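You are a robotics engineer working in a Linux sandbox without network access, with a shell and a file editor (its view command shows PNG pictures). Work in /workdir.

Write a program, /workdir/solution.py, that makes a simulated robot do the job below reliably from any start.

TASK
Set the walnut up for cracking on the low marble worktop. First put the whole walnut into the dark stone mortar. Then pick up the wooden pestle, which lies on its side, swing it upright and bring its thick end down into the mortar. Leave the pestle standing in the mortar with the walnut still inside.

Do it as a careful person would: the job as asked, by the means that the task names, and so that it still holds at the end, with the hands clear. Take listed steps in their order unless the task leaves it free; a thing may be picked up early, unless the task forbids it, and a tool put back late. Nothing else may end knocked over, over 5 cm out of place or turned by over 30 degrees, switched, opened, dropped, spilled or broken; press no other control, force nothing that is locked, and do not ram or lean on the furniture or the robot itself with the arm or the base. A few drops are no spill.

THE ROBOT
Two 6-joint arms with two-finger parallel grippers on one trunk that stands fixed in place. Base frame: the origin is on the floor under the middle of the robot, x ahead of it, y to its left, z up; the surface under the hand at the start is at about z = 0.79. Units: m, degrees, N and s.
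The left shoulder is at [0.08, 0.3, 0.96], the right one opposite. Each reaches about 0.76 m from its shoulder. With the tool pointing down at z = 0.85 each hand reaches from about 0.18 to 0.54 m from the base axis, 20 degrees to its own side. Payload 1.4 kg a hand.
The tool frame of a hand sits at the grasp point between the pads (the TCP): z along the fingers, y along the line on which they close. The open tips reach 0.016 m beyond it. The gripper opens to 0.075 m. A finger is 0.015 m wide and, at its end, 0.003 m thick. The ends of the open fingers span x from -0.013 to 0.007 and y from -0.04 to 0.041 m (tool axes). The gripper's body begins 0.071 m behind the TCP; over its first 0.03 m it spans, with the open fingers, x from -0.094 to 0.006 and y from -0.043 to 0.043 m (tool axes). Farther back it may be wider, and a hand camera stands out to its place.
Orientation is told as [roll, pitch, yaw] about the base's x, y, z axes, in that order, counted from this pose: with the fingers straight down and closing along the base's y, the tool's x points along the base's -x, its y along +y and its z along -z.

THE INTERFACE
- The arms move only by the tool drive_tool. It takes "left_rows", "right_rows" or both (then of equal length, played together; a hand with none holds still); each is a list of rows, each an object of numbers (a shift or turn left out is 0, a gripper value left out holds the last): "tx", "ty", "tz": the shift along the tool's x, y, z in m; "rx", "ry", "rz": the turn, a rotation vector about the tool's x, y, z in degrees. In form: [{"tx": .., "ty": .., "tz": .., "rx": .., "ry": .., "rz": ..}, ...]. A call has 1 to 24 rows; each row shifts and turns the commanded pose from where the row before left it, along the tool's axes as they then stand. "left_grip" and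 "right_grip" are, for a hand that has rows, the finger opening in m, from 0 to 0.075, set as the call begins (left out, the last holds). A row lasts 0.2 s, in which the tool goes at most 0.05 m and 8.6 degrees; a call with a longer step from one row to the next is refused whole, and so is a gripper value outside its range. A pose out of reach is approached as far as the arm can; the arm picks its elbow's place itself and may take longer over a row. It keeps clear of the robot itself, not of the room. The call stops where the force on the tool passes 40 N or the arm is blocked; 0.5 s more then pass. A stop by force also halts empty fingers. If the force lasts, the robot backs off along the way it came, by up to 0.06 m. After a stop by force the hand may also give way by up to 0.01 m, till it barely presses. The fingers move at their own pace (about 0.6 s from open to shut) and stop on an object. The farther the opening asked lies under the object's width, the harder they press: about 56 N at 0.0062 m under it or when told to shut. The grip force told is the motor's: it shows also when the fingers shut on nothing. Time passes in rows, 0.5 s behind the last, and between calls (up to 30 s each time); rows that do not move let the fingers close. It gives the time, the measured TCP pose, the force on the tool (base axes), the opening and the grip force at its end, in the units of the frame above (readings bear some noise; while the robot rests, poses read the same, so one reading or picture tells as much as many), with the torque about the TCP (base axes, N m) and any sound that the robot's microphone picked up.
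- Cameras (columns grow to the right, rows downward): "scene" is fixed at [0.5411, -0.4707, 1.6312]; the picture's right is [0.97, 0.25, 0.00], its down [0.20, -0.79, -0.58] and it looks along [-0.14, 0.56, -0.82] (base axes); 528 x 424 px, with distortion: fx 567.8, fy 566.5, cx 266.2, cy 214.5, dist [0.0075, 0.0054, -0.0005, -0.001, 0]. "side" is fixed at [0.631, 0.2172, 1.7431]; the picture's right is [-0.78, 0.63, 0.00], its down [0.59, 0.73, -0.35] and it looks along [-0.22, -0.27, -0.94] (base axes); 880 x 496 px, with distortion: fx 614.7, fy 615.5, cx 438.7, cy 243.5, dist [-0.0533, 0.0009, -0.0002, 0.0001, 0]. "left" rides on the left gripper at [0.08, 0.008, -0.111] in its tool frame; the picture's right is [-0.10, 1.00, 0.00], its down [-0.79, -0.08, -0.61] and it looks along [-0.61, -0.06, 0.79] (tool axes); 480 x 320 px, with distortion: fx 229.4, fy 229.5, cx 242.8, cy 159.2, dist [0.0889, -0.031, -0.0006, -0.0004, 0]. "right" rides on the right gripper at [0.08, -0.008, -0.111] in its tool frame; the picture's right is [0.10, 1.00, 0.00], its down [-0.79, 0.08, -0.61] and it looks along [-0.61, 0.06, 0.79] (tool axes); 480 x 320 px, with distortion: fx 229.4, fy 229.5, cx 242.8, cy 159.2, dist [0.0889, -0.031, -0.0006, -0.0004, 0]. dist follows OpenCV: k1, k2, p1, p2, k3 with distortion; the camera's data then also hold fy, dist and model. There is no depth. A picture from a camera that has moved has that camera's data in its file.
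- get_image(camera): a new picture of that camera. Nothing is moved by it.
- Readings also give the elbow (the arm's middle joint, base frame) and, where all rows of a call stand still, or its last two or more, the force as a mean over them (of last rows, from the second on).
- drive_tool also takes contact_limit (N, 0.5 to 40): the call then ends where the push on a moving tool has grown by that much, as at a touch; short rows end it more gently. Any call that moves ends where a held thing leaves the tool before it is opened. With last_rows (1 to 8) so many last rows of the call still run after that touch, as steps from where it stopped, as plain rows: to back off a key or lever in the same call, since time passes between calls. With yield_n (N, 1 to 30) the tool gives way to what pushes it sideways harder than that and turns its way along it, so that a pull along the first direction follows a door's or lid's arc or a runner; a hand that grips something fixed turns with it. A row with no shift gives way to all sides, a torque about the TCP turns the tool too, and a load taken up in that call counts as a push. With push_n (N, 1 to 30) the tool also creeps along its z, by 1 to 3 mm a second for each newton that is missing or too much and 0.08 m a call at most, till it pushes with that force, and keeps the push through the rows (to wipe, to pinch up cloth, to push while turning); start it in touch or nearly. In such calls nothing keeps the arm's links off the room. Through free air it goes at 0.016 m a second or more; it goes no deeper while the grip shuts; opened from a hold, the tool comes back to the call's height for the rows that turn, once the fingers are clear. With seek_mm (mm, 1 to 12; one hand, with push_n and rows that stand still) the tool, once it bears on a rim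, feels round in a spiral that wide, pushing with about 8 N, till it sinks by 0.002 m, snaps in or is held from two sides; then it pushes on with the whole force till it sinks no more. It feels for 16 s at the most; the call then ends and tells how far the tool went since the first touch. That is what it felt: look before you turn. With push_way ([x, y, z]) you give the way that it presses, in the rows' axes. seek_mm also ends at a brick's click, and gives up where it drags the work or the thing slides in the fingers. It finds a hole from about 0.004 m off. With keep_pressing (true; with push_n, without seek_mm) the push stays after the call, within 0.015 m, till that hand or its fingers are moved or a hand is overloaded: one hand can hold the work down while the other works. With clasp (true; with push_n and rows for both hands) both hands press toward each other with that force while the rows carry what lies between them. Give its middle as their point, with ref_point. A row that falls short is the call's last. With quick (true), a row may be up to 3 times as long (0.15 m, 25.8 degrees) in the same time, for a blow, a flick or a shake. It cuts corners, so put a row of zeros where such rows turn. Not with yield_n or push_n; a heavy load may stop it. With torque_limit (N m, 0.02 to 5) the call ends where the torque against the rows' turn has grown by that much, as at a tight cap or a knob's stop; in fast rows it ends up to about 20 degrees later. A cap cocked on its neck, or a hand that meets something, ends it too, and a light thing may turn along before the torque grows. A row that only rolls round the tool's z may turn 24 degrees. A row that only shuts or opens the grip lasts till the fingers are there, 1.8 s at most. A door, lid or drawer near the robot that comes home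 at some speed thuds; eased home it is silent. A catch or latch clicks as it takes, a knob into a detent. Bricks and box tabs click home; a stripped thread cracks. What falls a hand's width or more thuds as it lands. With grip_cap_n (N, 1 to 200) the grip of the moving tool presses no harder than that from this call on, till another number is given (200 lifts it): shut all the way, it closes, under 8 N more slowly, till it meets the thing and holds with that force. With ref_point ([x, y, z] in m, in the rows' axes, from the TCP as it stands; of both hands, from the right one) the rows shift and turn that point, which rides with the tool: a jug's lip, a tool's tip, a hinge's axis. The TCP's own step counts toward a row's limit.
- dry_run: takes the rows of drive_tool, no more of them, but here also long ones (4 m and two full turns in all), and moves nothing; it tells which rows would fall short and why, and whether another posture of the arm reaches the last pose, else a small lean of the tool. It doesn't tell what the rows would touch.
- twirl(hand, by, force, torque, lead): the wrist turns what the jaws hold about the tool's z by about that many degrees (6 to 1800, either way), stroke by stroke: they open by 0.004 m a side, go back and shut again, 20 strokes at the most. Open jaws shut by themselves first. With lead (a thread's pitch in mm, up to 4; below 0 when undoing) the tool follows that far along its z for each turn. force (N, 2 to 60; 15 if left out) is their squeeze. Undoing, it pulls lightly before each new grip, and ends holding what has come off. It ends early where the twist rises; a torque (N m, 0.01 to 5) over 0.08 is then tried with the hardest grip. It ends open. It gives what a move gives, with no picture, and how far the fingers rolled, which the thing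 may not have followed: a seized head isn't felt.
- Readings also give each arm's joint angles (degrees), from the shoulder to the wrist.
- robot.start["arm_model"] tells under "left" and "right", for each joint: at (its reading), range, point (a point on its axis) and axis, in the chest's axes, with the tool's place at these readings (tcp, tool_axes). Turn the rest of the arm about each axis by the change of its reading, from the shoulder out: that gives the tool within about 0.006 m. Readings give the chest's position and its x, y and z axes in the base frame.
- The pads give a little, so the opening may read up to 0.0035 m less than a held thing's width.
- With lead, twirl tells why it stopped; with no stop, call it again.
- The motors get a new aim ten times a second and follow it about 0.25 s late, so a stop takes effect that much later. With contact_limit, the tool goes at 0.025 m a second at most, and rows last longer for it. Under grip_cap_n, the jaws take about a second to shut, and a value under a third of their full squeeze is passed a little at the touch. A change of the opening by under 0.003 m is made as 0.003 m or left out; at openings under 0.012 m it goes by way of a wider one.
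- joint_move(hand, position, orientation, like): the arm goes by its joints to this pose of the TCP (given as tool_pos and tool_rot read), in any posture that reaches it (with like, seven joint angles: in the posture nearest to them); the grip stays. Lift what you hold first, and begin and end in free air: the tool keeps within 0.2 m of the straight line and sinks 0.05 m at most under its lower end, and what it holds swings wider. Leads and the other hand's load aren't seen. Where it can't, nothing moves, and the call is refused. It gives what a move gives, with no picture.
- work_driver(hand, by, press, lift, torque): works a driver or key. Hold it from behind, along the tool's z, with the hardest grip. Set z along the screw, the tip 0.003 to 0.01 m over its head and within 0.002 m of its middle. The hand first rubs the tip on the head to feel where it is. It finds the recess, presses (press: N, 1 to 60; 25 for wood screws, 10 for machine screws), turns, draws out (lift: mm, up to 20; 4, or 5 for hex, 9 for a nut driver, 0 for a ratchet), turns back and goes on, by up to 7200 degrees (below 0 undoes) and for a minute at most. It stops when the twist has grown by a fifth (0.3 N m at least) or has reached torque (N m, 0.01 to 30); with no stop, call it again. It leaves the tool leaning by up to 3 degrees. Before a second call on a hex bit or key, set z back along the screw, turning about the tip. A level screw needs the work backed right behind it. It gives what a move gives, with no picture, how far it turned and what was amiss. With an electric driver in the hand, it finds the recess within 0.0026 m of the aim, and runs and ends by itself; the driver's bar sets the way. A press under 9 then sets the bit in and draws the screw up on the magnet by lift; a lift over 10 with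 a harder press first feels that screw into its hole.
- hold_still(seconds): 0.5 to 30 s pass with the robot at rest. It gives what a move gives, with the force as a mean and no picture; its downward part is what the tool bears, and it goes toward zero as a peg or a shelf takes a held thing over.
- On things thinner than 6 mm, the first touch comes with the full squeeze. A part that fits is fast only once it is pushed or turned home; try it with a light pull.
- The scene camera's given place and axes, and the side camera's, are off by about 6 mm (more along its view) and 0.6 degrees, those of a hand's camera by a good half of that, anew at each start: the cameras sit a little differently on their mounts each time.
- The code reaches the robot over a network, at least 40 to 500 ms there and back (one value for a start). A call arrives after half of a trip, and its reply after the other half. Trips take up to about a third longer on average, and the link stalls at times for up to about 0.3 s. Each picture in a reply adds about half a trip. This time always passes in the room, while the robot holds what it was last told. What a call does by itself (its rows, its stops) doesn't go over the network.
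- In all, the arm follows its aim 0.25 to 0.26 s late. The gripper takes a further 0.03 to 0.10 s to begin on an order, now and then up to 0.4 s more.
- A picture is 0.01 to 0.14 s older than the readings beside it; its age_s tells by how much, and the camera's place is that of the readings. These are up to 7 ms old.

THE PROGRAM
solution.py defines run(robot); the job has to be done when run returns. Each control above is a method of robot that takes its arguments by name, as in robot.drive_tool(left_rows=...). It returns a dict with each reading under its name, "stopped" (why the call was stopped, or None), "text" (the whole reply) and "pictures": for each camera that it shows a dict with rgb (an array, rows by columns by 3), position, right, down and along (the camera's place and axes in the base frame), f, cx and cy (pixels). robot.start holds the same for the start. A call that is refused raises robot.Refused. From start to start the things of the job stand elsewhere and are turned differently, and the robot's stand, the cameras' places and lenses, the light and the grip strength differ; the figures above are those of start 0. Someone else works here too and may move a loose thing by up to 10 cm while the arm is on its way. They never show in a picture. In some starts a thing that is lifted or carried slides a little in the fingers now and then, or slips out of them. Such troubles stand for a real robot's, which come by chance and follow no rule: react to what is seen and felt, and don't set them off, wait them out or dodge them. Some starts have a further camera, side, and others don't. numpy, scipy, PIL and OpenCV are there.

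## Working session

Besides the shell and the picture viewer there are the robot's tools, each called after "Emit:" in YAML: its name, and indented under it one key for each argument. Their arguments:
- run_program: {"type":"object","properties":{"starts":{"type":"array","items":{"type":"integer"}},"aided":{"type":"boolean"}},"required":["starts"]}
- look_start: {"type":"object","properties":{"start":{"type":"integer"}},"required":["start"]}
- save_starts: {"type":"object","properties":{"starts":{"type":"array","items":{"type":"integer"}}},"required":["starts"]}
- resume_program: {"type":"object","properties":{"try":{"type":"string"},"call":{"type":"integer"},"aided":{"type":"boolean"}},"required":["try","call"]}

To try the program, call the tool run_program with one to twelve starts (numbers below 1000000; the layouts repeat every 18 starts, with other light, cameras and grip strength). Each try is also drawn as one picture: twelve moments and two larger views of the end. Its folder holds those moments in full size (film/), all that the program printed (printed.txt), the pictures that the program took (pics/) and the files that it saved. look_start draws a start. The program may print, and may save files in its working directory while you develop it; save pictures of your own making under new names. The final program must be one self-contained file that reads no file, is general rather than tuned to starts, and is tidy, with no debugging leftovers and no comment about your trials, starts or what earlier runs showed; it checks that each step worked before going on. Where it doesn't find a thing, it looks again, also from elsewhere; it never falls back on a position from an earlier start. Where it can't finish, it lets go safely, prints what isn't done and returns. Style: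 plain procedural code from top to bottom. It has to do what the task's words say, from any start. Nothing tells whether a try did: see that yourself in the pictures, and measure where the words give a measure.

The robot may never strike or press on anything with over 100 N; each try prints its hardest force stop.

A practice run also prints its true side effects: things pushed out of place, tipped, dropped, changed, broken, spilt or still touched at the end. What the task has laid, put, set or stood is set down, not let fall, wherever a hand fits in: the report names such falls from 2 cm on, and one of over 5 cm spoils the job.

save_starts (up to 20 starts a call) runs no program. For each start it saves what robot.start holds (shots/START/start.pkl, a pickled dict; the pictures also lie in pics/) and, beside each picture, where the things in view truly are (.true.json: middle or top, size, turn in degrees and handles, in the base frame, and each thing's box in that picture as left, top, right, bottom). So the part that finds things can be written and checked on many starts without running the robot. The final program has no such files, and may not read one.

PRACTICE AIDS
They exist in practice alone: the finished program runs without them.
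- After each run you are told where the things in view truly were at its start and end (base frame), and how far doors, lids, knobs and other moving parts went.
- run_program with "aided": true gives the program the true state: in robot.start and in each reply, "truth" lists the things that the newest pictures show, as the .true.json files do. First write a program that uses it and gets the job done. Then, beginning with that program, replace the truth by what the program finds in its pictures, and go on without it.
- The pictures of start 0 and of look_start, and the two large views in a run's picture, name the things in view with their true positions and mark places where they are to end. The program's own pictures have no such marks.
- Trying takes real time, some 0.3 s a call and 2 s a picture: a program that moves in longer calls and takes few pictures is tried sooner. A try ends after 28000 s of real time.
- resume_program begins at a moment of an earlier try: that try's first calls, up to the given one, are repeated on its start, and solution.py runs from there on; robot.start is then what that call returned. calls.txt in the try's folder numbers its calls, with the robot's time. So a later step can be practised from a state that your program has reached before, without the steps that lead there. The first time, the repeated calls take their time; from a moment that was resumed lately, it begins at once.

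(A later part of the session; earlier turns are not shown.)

```bash
cd /workdir; cat src/a_head.py src/e_steps.py
```

```text
"""Put the walnut into the mortar, then stand the pestle in it, thick end down.

Things are found by their colour and outline, first in the fixed cameras and then
closely in the camera of the working hand.  Hand poses are chosen by searching for
reach and clearance.  Lengths are in m, angles in degrees, forces in N.
"""
import contextlib
import itertools
from types import SimpleNamespace

import cv2
import numpy as np
from scipy.ndimage import map_coordinates
from scipy.spatial import cKDTree
from scipy.spatial.transform import Rotation

HANDS = ("left", "right")
UP = np.array([0.0, 0.0, 1.0])
TOOL_DOWN = np.diag([-1.0, 1.0, -1.0])
TOP = 0.79                      # height of the worktop
OPEN = 0.075                    # widest finger opening

# Round things as (place along the axis, radius), the pestle from its thick end.
MORTAR = np.array([(0, .0414), (.008, .041), (.022, .035), (.035, .042), (.066, .058), (.11, .063), (.116, .0615)])
MORTAR_HOLLOW = np.array([(.116, .055), (.07, .050), (.045, .036), (.0305, .026), (.0305, 0)])
PESTLE = np.array([(0, .008), (.013, .018), (.045, .0145), (.128, .010), (.183, .0128), (.195, .006)])
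WALNUT = np.array([(.0175 * (1 - np.cos(a)), .0153 * np.sin(a)) for a in np.linspace(0.15, np.pi - 0.15, 11)])
PROFILES = {"mortar": MORTAR, "pestle": PESTLE, "walnut": WALNUT}
MIDDLE = {"mortar": 0.058, "pestle": 0.0975, "walnut": 0.0175}      # along the axis
REST_HEIGHT = {"mortar": 0.058, "pestle": 0.0165, "walnut": 0.0155}  # of the middle
# Corners of a finger's outline in its camera, from the outer side round the tip, off the pad's face.
FINGER_EDGE = np.array([(.006, .0218, -.045), (.004, .0088, -.0083), (.0064, .0027, .0146), (.0064, 0, .0146),
                        (-.0036, 0, .0146), (-.0325, 0, -.016)])
RIM = TOP + MORTAR[-1, 0]
FLOOR = TOP + MORTAR_HOLLOW[-1, 0]
WAIST = 0.128                   # the pestle's thinnest place

PAD = np.array([-0.001, 0.0, 0.006])            # between the pads, in tool axes
EYE = np.array([0.08, 0.0, -0.111])             # the hand's camera, in tool axes
OPENING = {"walnut": 0.065, "pestle": 0.06}
GRIP = 30
SLIDE = 0.042                   # so far the mortar may be slid, once, where it is in the hands' way
SAGS = (0.01, -0.005, 0.025)    # guesses at how much lower than read the held pestle hangs
LOOKOUTS = ((.5, -.15), (.5, .15), (.68, -.15), (.68, .15), (.55, -.4), (.5, .33))
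# The pestle's way into the mortar: how far its foot is off the middle, how high over the floor, and its lean.
OVER, ENTERED, AT_WALL, DOWN, LEANED = (0.018, 0.135, 0), (0.02, 0.07, 0), (0.028, 0.04, 0), (0.017, 0, 0), (0.017, 0, 17)


class Trouble(Exception):
    """A step did not work."""


class Lost(Trouble):
    """A thing is nowhere to be seen."""


# ---------------------------------------------------------------- geometry

def unit(v):
    v = np.asarray(v, float)
    return v / np.maximum(np.linalg.norm(v, axis=-1, keepdims=True), 1e-12)


def turn(axis, degrees):
    return Rotation.from_rotvec(unit(axis) * np.radians(degrees)).as_matrix()


def angle_between(a, b):
    return float(np.degrees(np.arccos(np.clip(unit(a) @ unit(b), -1, 1))))


def heading(degrees):
    a = np.radians(degrees)
    return np.stack([np.cos(a), np.sin(a), np.zeros_like(a)], -1)


def aim(azimuth, pitch, roll=0.0):
    """Tool axes with the fingers raised by pitch from straight down towards azimuth."""
    angles = np.stack(np.broadcast_arrays(azimuth, np.negative(pitch), roll), -1)
    return Rotation.from_euler("ZYZ", angles, degrees=True).as_matrix() @ TOOL_DOWN


def leaning(degrees, towards):
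    """The upward direction, tipped by so many degrees towards a level direction."""
    a = np.radians(degrees)[..., None]
    return np.cos(a) * UP + np.sin(a) * towards


def combinations(*values):
    return np.array(list(itertools.product(*values)), float).T


def thing_at(name, middle, axis):
    return SimpleNamespace(name=name, middle=np.array(middle, float), axis=unit(axis), in_mortar=False, sightings={},
                           quality=0.0, seen=0.0, filled=0.0, apart=0.0)


def in_tool(thing, pos, axes):
    return thing_at(thing.name, axes.T @ (thing.middle - pos), axes.T @ thing.axis)


def in_room(load, pos, axes):
    return thing_at(load.name, pos + axes @ load.middle, axes @ load.axis)


def resting(name, x, y, yaw=0.0):
    axis = {"mortar": UP, "walnut": heading(yaw), "pestle": heading(yaw) - 0.03 * UP}[name]
    return thing_at(name, [x, y, TOP + REST_HEIGHT[name]], axis)


def along_axis(thing, place):
    """The point of a thing's axis at this place of its profile."""
    return thing.middle + np.multiply.outer(np.asarray(place) - MIDDLE[thing.name], thing.axis)


def surface_rings(thing, count=48):
    profile = PROFILES[thing.name]
    place = np.unique(np.r_[profile[:, 0], np.arange(profile[0, 0], profile[-1, 0], 0.006)])
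    radius = np.interp(place, *profile.T)
    u = unit(np.cross(thing.axis, np.eye(3)[np.abs(thing.axis).argmin()]))
    a = np.linspace(0, 2 * np.pi, count, endpoint=False)[:, None]
    circle = np.cos(a) * u + np.sin(a) * np.cross(thing.axis, u)
    return along_axis(thing, place)[:, None] + radius[:, None, None] * circle


# ---------------------------------------------------------------- the arms

def arm_geometry(start, hand):
    """Link lengths and joint ranges, from the robot's own description of the arm."""
    model = start["arm_model"][hand]
    point, tcp = np.array(model["point"]), np.array(model["tcp"])
    axes = np.array(model["tool_axes"]).T
    roll_axis, swing_axis = np.array(model["axis"][6]), np.array(model["axis"][5])
    wrist = point[5] + swing_axis * ((point[6] - point[5]) @ swing_axis)
    wrist_in_tool = axes.T @ (point[6] + roll_axis * ((wrist - point[6]) @ roll_axis) - tcp)
    upper, fore = point[3] - point[1], point[4] - point[3]
    crook = model["at"][3] - angle_between(upper, fore)
    ranges = np.array(model["range"])[[1, 3, 4, 5, 6]] - np.array([0, 0, 0, 90, 0])[:, None]
    return SimpleNamespace(
        base=np.array(start["chest position"]) + [point[0, 0], point[0, 1], point[1, 2]],
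        offset=np.linalg.norm((point[1] - point[0])[:2]), upper=np.linalg.norm(upper), fore=np.linalg.norm(fore),
        link=np.linalg.norm(wrist - point[4]), wrist=wrist_in_tool, crook=crook, ranges=ranges)


def inverse(arm, pos, axes):
    """Joint angles for tool poses, and how many degrees they stay inside the arm's limits."""
    wrist = pos + axes @ arm.wrist - arm.base
    azimuth = np.degrees(np.arctan2(wrist[..., 1], wrist[..., 0]))
    out, side = heading(azimuth), heading(azimuth + 90)
    x, y, z = axes[..., 0], axes[..., 1], axes[..., 2]
    pitch = np.arctan2((z * out).sum(-1), -z[..., 2])
    swing = np.degrees(np.arcsin(np.clip((z * side).sum(-1), -1, 1)))
    back = -np.cos(pitch)[..., None] * out - np.sin(pitch)[..., None] * UP
    roll = np.degrees(np.arctan2(-(back * y).sum(-1), (back * x).sum(-1)))
    far = np.hypot(wrist[..., 0], wrist[..., 1]) - arm.offset - arm.link * np.sin(pitch)
    high = wrist[..., 2] + arm.link * np.cos(pitch)
    span = np.hypot(far, high)
    bend = np.arccos(np.clip((span ** 2 - arm.upper ** 2 - arm.fore ** 2) / (2 * arm.upper * arm.fore), -1, 1))
    shoulder = np.degrees(np.arctan2(far, high) - np.arctan2(arm.fore * np.sin(bend), arm.upper + arm.fore * np.cos(bend)))
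    elbow = np.degrees(bend) + arm.crook
    joints = np.stack([azimuth, shoulder, elbow, 180 - np.degrees(pitch) - shoulder - elbow, swing, roll], -1)
    spare = np.minimum(joints[..., 1:] - arm.ranges[:, 0], arm.ranges[:, 1] - joints[..., 1:]).min(-1)
    return joints, np.minimum(spare, 1000 * (arm.upper + arm.fore - span))   # 1 mm of stretch counts as a degree


def forward(arm, joints):
    """Tool poses for joint angles, and balls (middle, radius) that cover the arm's links."""
    azimuth, shoulder, elbow, flex, swing, roll = np.moveaxis(joints, -1, 0)
    out = heading(azimuth)
    a = arm.base + arm.offset * out
    b = a + arm.upper * leaning(shoulder, out)
    c = b + arm.fore * leaning(shoulder + elbow - arm.crook, out)
    total = shoulder + elbow + flex
    wrist = c + arm.link * leaning(total, out)
    angles = np.stack([azimuth, total - 180, swing, -roll], -1).reshape(-1, 4)
    axes = (Rotation.from_euler("ZYX", angles[:, :3], degrees=True)
            * Rotation.from_euler("Z", angles[:, 3:], degrees=True)).as_matrix() @ TOOL_DOWN
    axes = axes.reshape(joints.shape[:-1] + (3, 3))
    middles = [a + (b - a) * k / 5 for k in range(5)] + [b + (c - b) * k / 5 for k in range(6)]
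    middles += [wrist, wrist + 0.05 * leaning(total - 90, out) - 0.02 * leaning(total, out)]
    return wrist - axes @ arm.wrist, axes, np.stack(middles, -2), np.full(len(middles), 0.045)


def finger_section(z, gap, side):
    """The four corners of a finger's cross-section at this place of the tool's z."""
    back = np.interp(z, [-.057, -.045, -.016, .016], [-.094, -.066, -.034, -.005])
    thick = np.interp(z, [-.057, -.045, -.008, .016], [.029, .022, .009, .003])
    return [(x, side * (gap / 2 + y), z) for x in (back, 0.007) for y in (0, thick)]


def hand_balls(hand, gap):
    """Points of the fingers and balls that cover the gripper and its camera, in tool axes."""
    points = []
    for z, side in itertools.product(np.r_[np.linspace(0.016, -0.057, 11), -0.071], (-1, 1)):
        _, back, _, front = np.array(finger_section(z, gap, side))
        points += [(*p, 0.0) for p in (back, (back + front) / 2, front)]
    points += [(x, y, -0.08, 0.012) for x in (-0.084, -0.044, -0.004) for y in (-0.036, 0, 0.036)]
    points += [(-0.044, 0, z, 0.032) for z in (-0.105, -0.135)]
    side = 0.008 if hand == "left" else -0.008
    points += [(x, side, -0.114, 0.008) for x in np.arange(-0.01, 0.07, 0.015)] + [(0.086, side, -0.118, 0.019)]
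    points = np.array(points)
    return points[:, :3], points[:, 3]


def mortar_field():
    """Signed distance to the mortar's wall on a millimetre grid of height and radius."""
    solid = np.zeros((400, 300), np.uint8)
    outline = np.vstack([[(0, 0)], MORTAR, MORTAR_HOLLOW])
    cv2.fillPoly(solid, [np.round(outline[:, ::-1] * 1000).astype(np.int32)], 1)
    outside = cv2.distanceTransform(1 - solid, cv2.DIST_L2, cv2.DIST_MASK_PRECISE)
    inside = cv2.distanceTransform(solid, cv2.DIST_L2, cv2.DIST_MASK_PRECISE)
    return (outside - inside) / 1000


MORTAR_FIELD = mortar_field()


def mortar_distance(mortar, points):
    radius = np.linalg.norm(points[..., :2] - mortar.middle[:2], axis=-1)
    row = np.clip(np.rint((points[..., 2] - TOP) * 1000), 0, 399).astype(int)
    return MORTAR_FIELD[row, np.clip(np.rint(radius * 1000), 0, 299).astype(int)]


def pestle_distance(pestle, points):
    place = np.clip((points - pestle.middle) @ pestle.axis + MIDDLE["pestle"], 0.01, 0.185)
    return np.linalg.norm(points - along_axis(pestle, place), axis=-1) - np.interp(place, *PESTLE.T)


def tool_pose(job, hand):
    rotation = Rotation.from_euler("xyz", job.reading[hand + "_tool_rot"], degrees=True)
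    return np.array(job.reading[hand + "_tool_pos"], float), rotation.as_matrix() @ TOOL_DOWN


def other(hand):
    return HANDS[hand == "left"]


def finger_gap(job, hand):
    return job.reading[hand + "_finger_gap"]


def robot_balls(job, hand):
    """Balls that cover one arm and its hand as they stand now."""
    pos, axes = tool_pose(job, hand)
    _, _, links, link_radii = forward(job.arms[hand], inverse(job.arms[hand], pos, axes)[0])
    points, radii = hand_balls(hand, finger_gap(job, hand))
    return np.vstack([links, pos + points @ axes.T]), np.r_[link_radii, radii]


# ---------------------------------------------------------------- finding the things

def fixed_views(job):
    return [look(job, camera) for camera in job.robot.start["pictures"] if camera not in HANDS]


def find_on_worktop(job, views, name, cover, least):
    """Find a resting thing in several views, but not where close looks have missed it twice.

    The thing keeps where each camera saw it.
    """
    allowed, fits = name == "mortar" or job.misses[name] < 2, {}
    for view in views:
        as_seen = [fit_resting(view, thing, 0.025) for thing in cover if not thing.in_mortar]
        fits[view.camera] = find_in_view(view, name, allowed, cover + as_seen)
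    fits = {camera: fit for camera, fit in fits.items() if fit is not None and certainty(fit) > least}
    for camera, fit in fits.items(): SHOW(camera, fit)  #dev
    if not fits:
        return None
    best = max(fits.values(), key=certainty)
    fits = {camera: fit for camera, fit in fits.items() if np.linalg.norm(fit.middle - best.middle) < 0.04}
    x, y, _ = np.average([fit.middle for fit in fits.values()], 0, [certainty(fit) for fit in fits.values()])
    thing = resting(name, x, y, np.degrees(np.arctan2(best.axis[1], best.axis[0])))
    thing.sightings = fits
    return thing


def walnut_in_mortar(place):
    walnut = thing_at("walnut", np.r_[place[:2], FLOOR + REST_HEIGHT["walnut"]], heading(0.0))
    walnut.in_mortar = True
    return walnut


def find_thing(job, views, name, least):
    """Find a thing on the worktop or in the mortar."""
    if name == "mortar":
        return find_on_worktop(job, views, name, [], least)
    mortar = job.things["mortar"]
    if name == "pestle":
        lying = find_on_worktop(job, views, name, [mortar], least)
        for view in views if lying else ():
            fit = lying.sightings.get(view.camera)
            if fit and fit.seen > 0.75 and not (covered(view, [fit]) & covered(view, [mortar], 21)).any():
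                return lying
        return find_pestle_in_mortar(aligned(views, mortar), mortar, 0.35 if "pestle" in job.put_in else 0.55) or lying
    cover = [job.things["pestle"]] if "pestle" in job.things else []
    inside = [find_walnut_in_mortar(view, mortar, cover) for view in aligned(views, mortar)]
    inside = [walnut for walnut in inside if walnut is not None]
    for walnut in inside: NOTE("inside", (walnut.middle - mortar.middle).round(3), round(walnut.quality, 2), round(walnut.seen, 2))  #dev
    if not inside:
        return find_on_worktop(job, views, name, [mortar] + cover, least)
    return walnut_in_mortar(np.average([fit.middle for fit in inside], 0, [fit.seen for fit in inside]))


def held_things(job):
    return [in_room(load, *tool_pose(job, hand)) for hand, load in job.loads.items()]


def look_from(job, hand, point, slant):
    """Bring a hand's camera to look at a point, and note where it shows the mortar; gives no view if it can't get there."""
    try:
        travel(job, hand, *plan_view(job, hand, point, 0.3, slant))
    except Trouble as trouble:
        print("Cannot look from there: %s." % trouble)
        return []
    view = look(job, hand)
    if "mortar" in job.things:
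        view.mortar = find_in_view(view, "mortar", around(job.things["mortar"].middle, 0.06), held_things(job))
        SHOW("from hand", view.mortar)  #dev
    return [view]


def look_across_mortar(job, hand):
< truncated lines 323-433 >
...outline([view], in_room(load, pos, axes), *spreads, 0.01)
        fit.axis = axes @ load.axis
    else:
        guesses = [thing_at(load.name, PAD + swing @ (load.middle - PAD), swing @ load.axis)
                   for swing in (turn([0, 1, 0], degrees) for degrees in (0, 4, -4, -15, -30))]
        spreads = axes @ np.diag([0.004, 0.001, 0.003]), axes @ np.diag([0.01, 5, 1])
        fits = [fit_outline([view], in_room(guess, pos, axes), *spreads, 0.008) for guess in guesses]
        fit = max(fits, key=lambda fit: fit.quality - 0.012 * angle_between(fit.axis, axes @ load.axis))
        NOTE([(round(f.quality, 2), round(angle_between(f.axis, axes @ load.axis))) for f in fits])  #dev
    SHOW("held", fit)  #dev
    if fit.quality > 0.55 and fit.filled > 0.55:
        job.loads[hand] = in_tool(fit, pos, axes)
    NOTE("load", load.middle.round(4), load.axis.round(3), "->", job.loads[hand].middle.round(4), job.loads[hand].axis.round(3))  #dev


def back_off(job, hand):
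    """Draw the open fingers away from what lies between them."""
    pos, axes = tool_pose(job, hand)
    move(job, hand, pos + 0.065 * approach_way(axes), axes)


def take(job, hand, name, grasp):
    """Bring the open fingers round a thing, looking on the way, then grip it and lift it."""
    score, place, axes = grasp
    if score == -np.inf:
        raise Trouble("the %s hand cannot get at the %s" % (hand, name))
    lying = not job.things[name].in_mortar
    found_again = job.misses[name][around(job.things[name].middle, CELL)].any()
    own_axes = turn_of(job.things[name]).T @ axes
    set_fingers(job, hand, OPENING[name] if lying else OPEN)
    for stage, back in enumerate((0.05, 0.022, 0.0, 0.0)):
        axes = turn_of(job.things[name]) @ own_axes
        pos = grasp_position(along_axis(job.things[name], place), axes) + back * approach_way(axes)
        if stage == 0:
            approach(job, hand, pos, axes)
        elif np.linalg.norm(tool_pose(job, hand)[0] - pos) > 0.006:
            move(job, hand, pos, axes, 0.008)
        else:
            continue
        if lying and not follow(job, hand, name, stage == 0) and not found_again:
            job.misses[name] += around(job.things[name].middle, 0.025)
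            back_off(job, hand)
            raise Trouble("the %s is no longer where it was seen" % name)
    NOTE("target", grasp_position(along_axis(job.things[name], place), axes).round(4), tool_pose(job, hand)[0])  #dev

    set_fingers(job, hand, 0, GRIP)
    if not 0.016 < finger_gap(job, hand) < 0.04:
        set_fingers(job, hand, OPENING[name])
        back_off(job, hand)
        raise Trouble("the %s hand missed the %s" % (hand, name))
    pos, axes = tool_pose(job, hand)
    load = in_tool(job.things.pop(name), pos, axes)
    job.put_in.discard(name)
    axis = load.axis if name == "pestle" else np.cross(axes[2], [0, -1, 0])
    job.loads[hand] = thing_at(name, load.middle * [1, 0, 1], axis * [1, 0, 1])
    move(job, hand, *raised(job, hand, pos, axes, 0.05))
    see_load(job, hand)


def let_go(job, hand):
    """Open the fingers, first by a little so that the load comes to rest, and back away from it."""
    load = job.loads.pop(hand)
    job.things[load.name] = in_room(load, *tool_pose(job, hand))
    set_fingers(job, hand, finger_gap(job, hand) + 0.008)
    set_fingers(job, hand, OPENING[load.name])
    back_off(job, hand)


def lay_down(job, hand, taker):
    """Lay the hand's load on a free part of the worktop."""
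    pos, axes = plan_rest(job, hand, job.loads[hand], taker)
    NOTE("rest", DBG, pos.round(4))  #dev
    approach(job, hand, pos + 0.03 * UP, axes)
    press_down(job, hand, 18)
    PEEK(job, "laid")  #dev
    if abs(tool_pose(job, hand)[0][2] - pos[2]) > 0.018:
        raise Trouble("the %s did not come down on the worktop" % job.loads[hand].name)
    let_go(job, hand)


# ---------------------------------------------------------------- the job

def slide_mortar(job, hand, shift):
    """Pinch the mortar's rim and slide it a little, so that the hands can get at everything."""
    NOTE("slide", hand, shift.round(3))  #dev
    if not inspect(job, hand, "mortar", 0.25):
        raise Trouble("the mortar is no longer where it was seen")
    score, pos, axes = plan_pinch(job, hand, shift)
    NOTE("pinch", hand, score, DBG, pos.round(4))  #dev
    if score == -np.inf:
        raise Trouble("the %s hand cannot get at the mortar's rim" % hand)
    set_fingers(job, hand, 0.04)
    approach(job, hand, pos + 0.04 * approach_way(axes), axes)
    move(job, hand, pos, axes, 0.008)
    settle(job, hand, pos, axes, within=0.005)
    set_fingers(job, hand, 0)
    PEEK(job, "pinched")  #dev
    job.mortar_slid = finger_gap(job, hand) > 0.003
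    try:
        if job.mortar_slid:
            pos, axes = tool_pose(job, hand)
            move(job, hand, pos + shift, axes, 0.004)
            settle(job, hand, pos + shift, axes, within=0.008)
            job.things["mortar"].middle += shift
            PEEK(job, "slid mortar")  #dev
    finally:
        set_fingers(job, hand, 0.04)
        back_off(job, hand)


def put_walnut_in(job):
    """Take the walnut, lower it into the mortar as far as the hand fits, and let it go."""
    hand = max(HANDS, key=lambda h: walnut_prospects(job, h))
    if not inspect(job, hand, "walnut", 0.26):
        raise Trouble("the walnut is no longer where it was seen")
    take(job, hand, "walnut", plan_walnut_grasp(job, hand))
    for attempt in range(4):
        if attempt:
            locate(job, fixed_views(job), "mortar")
        if not inspect(job, hand, "mortar", 0.22 + 0.06 * attempt) and attempt < 3:
            continue
        see_load(job, hand)
        cost, over, pos, axes = plan_walnut_release(job, hand, job.loads[hand].middle)
        NOTE("release", cost, DBG, pos.round(4))  #dev
        if cost == np.inf:
            raise Trouble("the %s hand cannot reach into the mortar" % hand)
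        travel(job, hand, over, axes)
        if not mortar_in_place(job, [look(job, hand)] + fixed_views(job)):
            continue
        for share in (0.6, 0.25, 0.0):
            move(job, hand, pos + share * (over - pos), axes, 0.007)
        PEEK(job, "at release")  #dev
        if tool_pose(job, hand)[0][2] < pos[2] + 0.018:
            break
        move(job, hand, over, axes)
    else:
        raise Trouble("the walnut does not get into the mortar")
    del job.loads[hand]
    set_fingers(job, hand, finger_gap(job, hand) + 0.01)
    job.put_in.add("walnut")
    move(job, hand, over + 0.015 * UP, axes)


def sight_pestle(job, hand, views):
    """Correct the held pestle's pose by how the cameras show it over the mortar."""
    pos, axes = tool_pose(job, hand)
    expected = in_room(job.loads[hand], pos, axes)
    views = aligned(views, job.things["mortar"])
    for view in views:
        view.free = np.maximum(view.free, cv2.dilate((view.brown > 0.8).astype(np.float32), np.ones((9, 9), np.uint8)))
    fits = [fit_outline(views, thing_at("pestle", expected.middle - sag * UP, expected.axis),
                        np.diag([0.012, 0.012, 0.004 * len(views)]), np.diag([4, 4, 0.01]), 0.025)
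            for sag in SAGS[:2 * len(views) - 1]]
    for fit in fits: SHOW("sighted", fit)  #dev
    fit = max(fits, key=lambda fit: fit.quality * fit.seen ** 0.5, default=None)
    if fit is not None and fit.quality > 0.4 and fit.seen > 0.3:
        RELATE(job, expected, fit)  #dev
        job.loads[hand] = in_tool(fit, pos, axes)


def foot_of(job, hand):
    return along_axis(in_room(job.loads[hand], *tool_pose(job, hand)), 0.0)


def lower_pestle(job, hand, azimuth, side):
    """Lower the thick end along the mortar's wall and edge the walnut aside; gives its height over the floor."""
    for stage in (ENTERED, AT_WALL):
        move(job, hand, *stand_pose(job, job.loads[hand], azimuth, side, stage), 0.008)
    press_down(job, hand, 20)
    PEEK(job, "first touch %s" % (foot_of(job, hand) - np.r_[job.things["mortar"].middle[:2], FLOOR]).round(3))  #dev
    for _ in range(3):
        if foot_of(job, hand)[2] < FLOOR + 0.006:
            break
        press_down(job, hand, 12, -0.005 * heading(side))
        PEEK(job, "slid %s" % (foot_of(job, hand) - np.r_[job.things["mortar"].middle[:2], FLOOR]).round(3))  #dev
    return foot_of(job, hand)[2] - FLOOR


def stand_pestle(job, hand):
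    """Swing the held pestle upright, bring it down in the mortar beside the walnut, and lean it on the rim."""
    avoid = np.clip(60 * (job.things["walnut"].middle - job.things["mortar"].middle), -1.5, 1.5) * [1, 1, 0]
    for _ in range(5):
        score, azimuth, side = plan_stand(job, hand, job.loads[hand], avoid)
        NOTE("stand", round(score, 2), DBG, avoid.round(2))  #dev
        if score == -np.inf:
            raise Trouble("the pestle cannot be stood in the mortar as it is held")
        travel(job, hand, *stand_pose(job, job.loads[hand], azimuth, side, OVER))
        views = fixed_views(job)
        if not mortar_in_place(job, views):
            locate(job, views, "mortar")
            continue
        sight_pestle(job, hand, look_across_mortar(job, other(hand)) + views)
        settle(job, hand, *stand_pose(job, job.loads[hand], azimuth, side, OVER), within=0.012)
        if lower_pestle(job, hand, azimuth, side) < 0.013:
            break
        pos, axes = tool_pose(job, hand)
        move(job, hand, pos + 0.1 * UP, axes)
        avoid = 1.5 * heading(side)
    else:
        raise Trouble("the pestle does not reach the mortar's floor")

    pos, axes = tool_pose(job, hand)
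    foot = foot_of(job, hand)
    for degrees in (15, 13, 11, 9):
        lean = Rotation.align_vectors([leaning(degrees, heading(side))], [axes @ job.loads[hand].axis])[0].as_matrix()
        leaned = foot + lean @ (pos - foot) + 0.008 * UP, lean @ axes
        if spare_reach(job, hand, *leaned) > 8:
            break
    NOTE("lean", degrees, spare_reach(job, hand, *leaned).round())  #dev
    move(job, hand, *leaned, 0.005)
    PEEK(job, "leaned")  #dev
    let_go(job, hand)
    PEEK(job, "let go")  #dev


def put_pestle_in(job):
    """Take the pestle and stand it in the mortar; where it lies awkwardly for that, lay it down better first."""
    reach = {hand: plan_fetch(job, hand)[0] for hand in HANDS}
    stander = max(HANDS, key=lambda h: plan_stand(job, h, pestle_in_hand(WAIST, 0))[0] + max(reach[h], -3))
    hand = stander if reach[stander] > -np.inf else other(stander)
    for wanted in (5.5, 4.5, -np.inf):
        if not inspect(job, hand, "pestle", 0.27):
            raise Trouble("the pestle is no longer where it was seen")
        grasp = plan_pestle_grasp(job, hand)
        NOTE("grasp", grasp[:2], grasp[2] is not None and angle_between(grasp[2][:, 2], -UP))  #dev
        if hand == stander and grasp[0] >= (3.0 if job.things["pestle"].axis[2] > 0.4 else wanted):
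            break
        take(job, hand, "pestle", plan_fetch(job, hand))
        lay_down(job, hand, stander)
        if hand != stander:
            return
    take(job, hand, "pestle", grasp)
    stand_pestle(job, hand)
    job.put_in.add("pestle")


def take_pestle_out(job):
    """Lay the pestle back on the worktop, to make way for the walnut."""
    hand = max(HANDS, key=lambda h: plan_fetch(job, h)[0])
    if not inspect(job, hand, "pestle", 0.27):
        raise Trouble("the pestle is no longer where it was seen")
    take(job, hand, "pestle", plan_fetch(job, hand))
    lay_down(job, hand, hand)


def clear_hands(job):
    """Set down whatever is still held, open the fingers and take both hands out of the way."""
    for hand in HANDS:
        if hand in job.loads:
            lay_down(job, hand, hand)
        if finger_gap(job, hand) < 0.012:
            set_fingers(job, hand, 0.05)
            back_off(job, hand)
        park(job, hand)


def next_step(job):
    """See how things stand and give the step that comes next; None when the job is done."""
    views = fixed_views(job)
    TELL("survey")  #dev
    locate(job, views, "mortar")
    if "pestle" not in job.put_in:
        locate(job, views, "pestle")
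    if "pestle" in job.put_in or job.things["pestle"].in_mortar:
        hand = "left" if job.things["mortar"].middle[1] > 0.1 else "right"
        views += look_across_mortar(job, hand)
        park(job, hand)
        locate(job, views, "pestle")
    pestle, walnut = job.things["pestle"], job.things.get("walnut")
    if pestle.in_mortar and walnut is not None and walnut.in_mortar:
        job.things["walnut"] = find_thing(job, views, "walnut", 0.5) or walnut      # the pestle may hide it
    else:
        locate(job, views, "walnut")
    if not pestle.in_mortar or angle_between(pestle.axis, UP) > 40:
        job.put_in.discard("pestle")
    if not pestle.in_mortar and not job.mortar_slid and prospects(job) == -np.inf:
        slide = plan_slide(job)
        if slide is not None:
            return lambda job: slide_mortar(job, *slide)
    if not job.things["walnut"].in_mortar:
        return take_pestle_out if pestle.in_mortar else put_walnut_in
    return None if "pestle" in job.put_in else put_pestle_in


def give_up(job):
    """Leave the hands empty and clear, and say what is not done."""
    try:
        clear_hands(job)
    except (Trouble, job.robot.Refused) as trouble:
        print("Setting down where the hand is, for %s." % trouble)
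        for hand in list(job.loads):
            with contextlib.suppress(Trouble, job.robot.Refused):
                for _ in range(3):
                    press_down(job, hand, 24)
                let_go(job, hand)
    if "walnut" in job.things and job.things["walnut"].in_mortar:
        print("Not done: the walnut is in the mortar, but the pestle has not been seen standing in it.")
    else:
        print("Not done: the walnut has not been seen in the mortar, and the pestle has not been stood beside it.")


def run(robot):
    job = SimpleNamespace(robot=robot, reading=robot.start, things={}, loads={}, put_in=set(), mortar_slid=False,
                          bare=np.zeros(GRID_X.shape, bool), misses={name: np.zeros(GRID_X.shape) for name in PROFILES},
                          camera_shift={hand: np.zeros(3) for hand in HANDS},
                          arms={hand: arm_geometry(robot.start, hand) for hand in HANDS})
    job.homes = {hand: tool_pose(job, hand) for hand in HANDS}
    for hand in HANDS:
        job.camera_shift[hand] = calibrate_camera(job, make_view(job, hand, robot.start["pictures"][hand]))

    for _ in range(12):
        try:
            clear_hands(job)
            step = next_step(job)
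            if step is None:
                print("The walnut is in the mortar and the pestle stands in it.")
                return
            step(job)
        except Lost as trouble:
            print("Giving up: %s." % trouble)
            break
        except (Trouble, robot.Refused) as trouble:
            print("Trying again: %s." % trouble)
            NOTE("TROUBLE", trouble)  #dev
    give_up(job)
```

```bash
cd /workdir; sed -n 70,200p src/e_steps.py
```

```text
        view.mortar = find_in_view(view, "mortar", around(job.things["mortar"].middle, 0.06), held_things(job))
        SHOW("from hand", view.mortar)  #dev
    return [view]


def look_across_mortar(job, hand):
    """A view from the side of what stands in the mortar or hangs over it."""
    return look_from(job, hand, np.r_[job.things["mortar"].middle[:2], RIM], (55, 75))


def locate(job, views, name):
    """Find a thing in these views, or else from other places, one after another."""
    places = [(np.array([x, y, TOP]), (0, 90)) for x, y in LOOKOUTS]
    if name != "mortar":
        places.insert(0, (np.r_[job.things["mortar"].middle[:2], FLOOR], (0, 28)))
    thing = find_thing(job, views, name, 0.3)
    while thing is None and places:
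        point, slant = places.pop(0)
        hand = other(*job.loads) if job.loads else "left" if point[1] > 0 else "right"
        thing = find_thing(job, look_from(job, hand, point, slant) + fixed_views(job), name, 0.25)
        park(job, hand)
    if thing is None and name == "walnut" and name in job.put_in:
        print("The walnut was let go inside the mortar and shows nowhere else, so the wall hides it.")
        thing = walnut_in_mortar(job.things["mortar"].middle)
    if thing is None:
        raise Lost("the %s is not to be found" % name)
    job.things[name] = thing
    SHOW("located %s" % thing.in_mortar, thing)  #dev


def inspect(job, hand, name, distance):
    """Correct a thing's place by the hand's camera from nearby; tells whether it is still there.

    What is in the mortar is corrected along with the mortar, and the mortar along with the walnut beside it.
    """
    if job.things[name].in_mortar:
        name = "mortar"
    thing = job.things[name]
    point, slant = (thing.middle + 0.05 * UP, (0, 65)) if name == "mortar" else (thing.middle, (0, 90))
    travel(job, hand, *plan_view(job, hand, point, distance, slant))
    view = look(job, hand)
    fit = find_in_view(view, name, around(thing.middle, 0.14))
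    SHOW("close", fit)  #dev
    if fit is None or np.linalg.norm(fit.middle - thing.middle) > 0.04:
        job.misses[name] += around(thing.middle, 0.025)
        return False
    if name == "mortar":
        shift, thing.sightings[hand] = (fit.middle - thing.middle) * [1, 1, 0], fit
        for moved in [thing] + [inside for inside in job.things.values() if inside.in_mortar]:
            moved.middle = moved.middle + shift
    else:
        job.things[name] = fit
    if name == "walnut":
        beside = find_in_view(view, "mortar", around(job.things["mortar"].middle, 0.14))
        SHOW("beside", beside)  #dev
        if beside is not None and certainty(beside) > 0.4:
            job.things["mortar"].middle[:2] = beside.middle[:2]
    return True


def mortar_in_place(job, views):
    """Whether the views that show the mortar show it where they last did."""
    sightings, verdicts = job.things["mortar"].sightings, []
    for view in views:
        if view.camera in sightings:
            fit = fit_resting(view, sightings[view.camera], 0.01, held_things(job))
            SHOW("still? %s %.3f" % (view.camera, np.linalg.norm(fit.middle - sightings[view.camera].middle)), fit)  #dev
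            if fit.seen > (0.25 if view.camera in HANDS else 0.4):
                verdicts.append(fit.quality > 0.5 and np.linalg.norm(fit.middle - sightings[view.camera].middle) < 0.012)
    return any(verdicts) or not verdicts


# ---------------------------------------------------------------- taking and laying down

def approach(job, hand, pos, axes):
    """Travel to a low pose by way of one above the mortar's height, and see at both that the mortar has not been moved."""
    above = raised(job, hand, pos, axes, max(RIM + 0.045 - pos[2], 0.02))
    for pose in (above, (pos, axes)):
        travel(job, hand, *pose)
        if not mortar_in_place(job, fixed_views(job)):
            move(job, hand, *above)
            locate(job, fixed_views(job), "mortar")
            raise Trouble("the mortar has been moved")


def turn_of(thing):
    """The turn about the vertical that a grasp has to follow."""
    return turn(UP, np.degrees(np.arctan2(thing.axis[1], thing.axis[0])) if thing.name == "pestle" else 0.0)


def follow(job, hand, name, first):
    """Correct a lying thing's place by the hand's camera on the way to it; tells whether it is still there."""
    before = job.things[name]
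    if not in_sight(job, *tool_pose(job, hand), before.middle):
        return True
    view = look(job, hand)
    fit = fit_resting(view, before, 0.012)
    if name == "pestle" and not first:      # from so near its ends may not show, and the fit may slide along it
        spread = turn_of(before) @ np.diag([0.0007, 0.02, 0.002])
        steady = fit_outline([view], before, spread, np.diag([0.5, 0.5, 10]), 0.008, pivot=view.pivot)
        NOTE("loose %.2f steady %.2f" % (fit.quality, steady.quality))  #dev
        if fit.quality < steady.quality + 0.15 or np.linalg.norm(fit.middle - before.middle) > 0.015:
            fit = steady
    SHOW("follow", fit)  #dev
    there = fit.filled > 0.55 and np.linalg.norm(fit.middle - before.middle) < 0.025
    if there and fit.quality > 0.45:
        job.things[name] = fit
    return there


def see_load(job, hand):
    """Find by the hand's camera how its load lies between the fingers."""
    pos, axes = tool_pose(job, hand)
    load, view = job.loads[hand], look(job, hand)
    if load.name == "walnut":
        spreads = axes @ np.diag([0.006, 0.001, 0.006]), np.diag([20, 20, 20])
        fit = fit_outline([view], in_room(load, pos, axes), *spreads, 0.01)
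        fit.axis = axes @ load.axis
    else:
        guesses = [thing_at(load.name, PAD + swing @ (load.middle - PAD), swing @ load.axis)
                   for swing in (turn([0, 1, 0], degrees) for degrees in (0, 4, -4, -15, -30))]
        spreads = axes @ np.diag([0.004, 0.001, 0.003]), axes @ np.diag([0.01, 5, 1])
        fits = [fit_outline([view], in_room(guess, pos, axes), *spreads, 0.008) for guess in guesses]
        fit = max(fits, key=lambda fit: fit.quality - 0.012 * angle_between(fit.axis, axes @ load.axis))
        NOTE([(round(f.quality, 2), round(angle_between(f.axis, axes @ load.axis))) for f in fits])  #dev
    SHOW("held", fit)  #dev
    if fit.quality > 0.55 and fit.filled > 0.55:
        job.loads[hand] = in_tool(fit, pos, axes)
    NOTE("load", load.middle.round(4), load.axis.round(3), "->", job.loads[hand].middle.round(4), job.loads[hand].axis.round(3))  #dev
```

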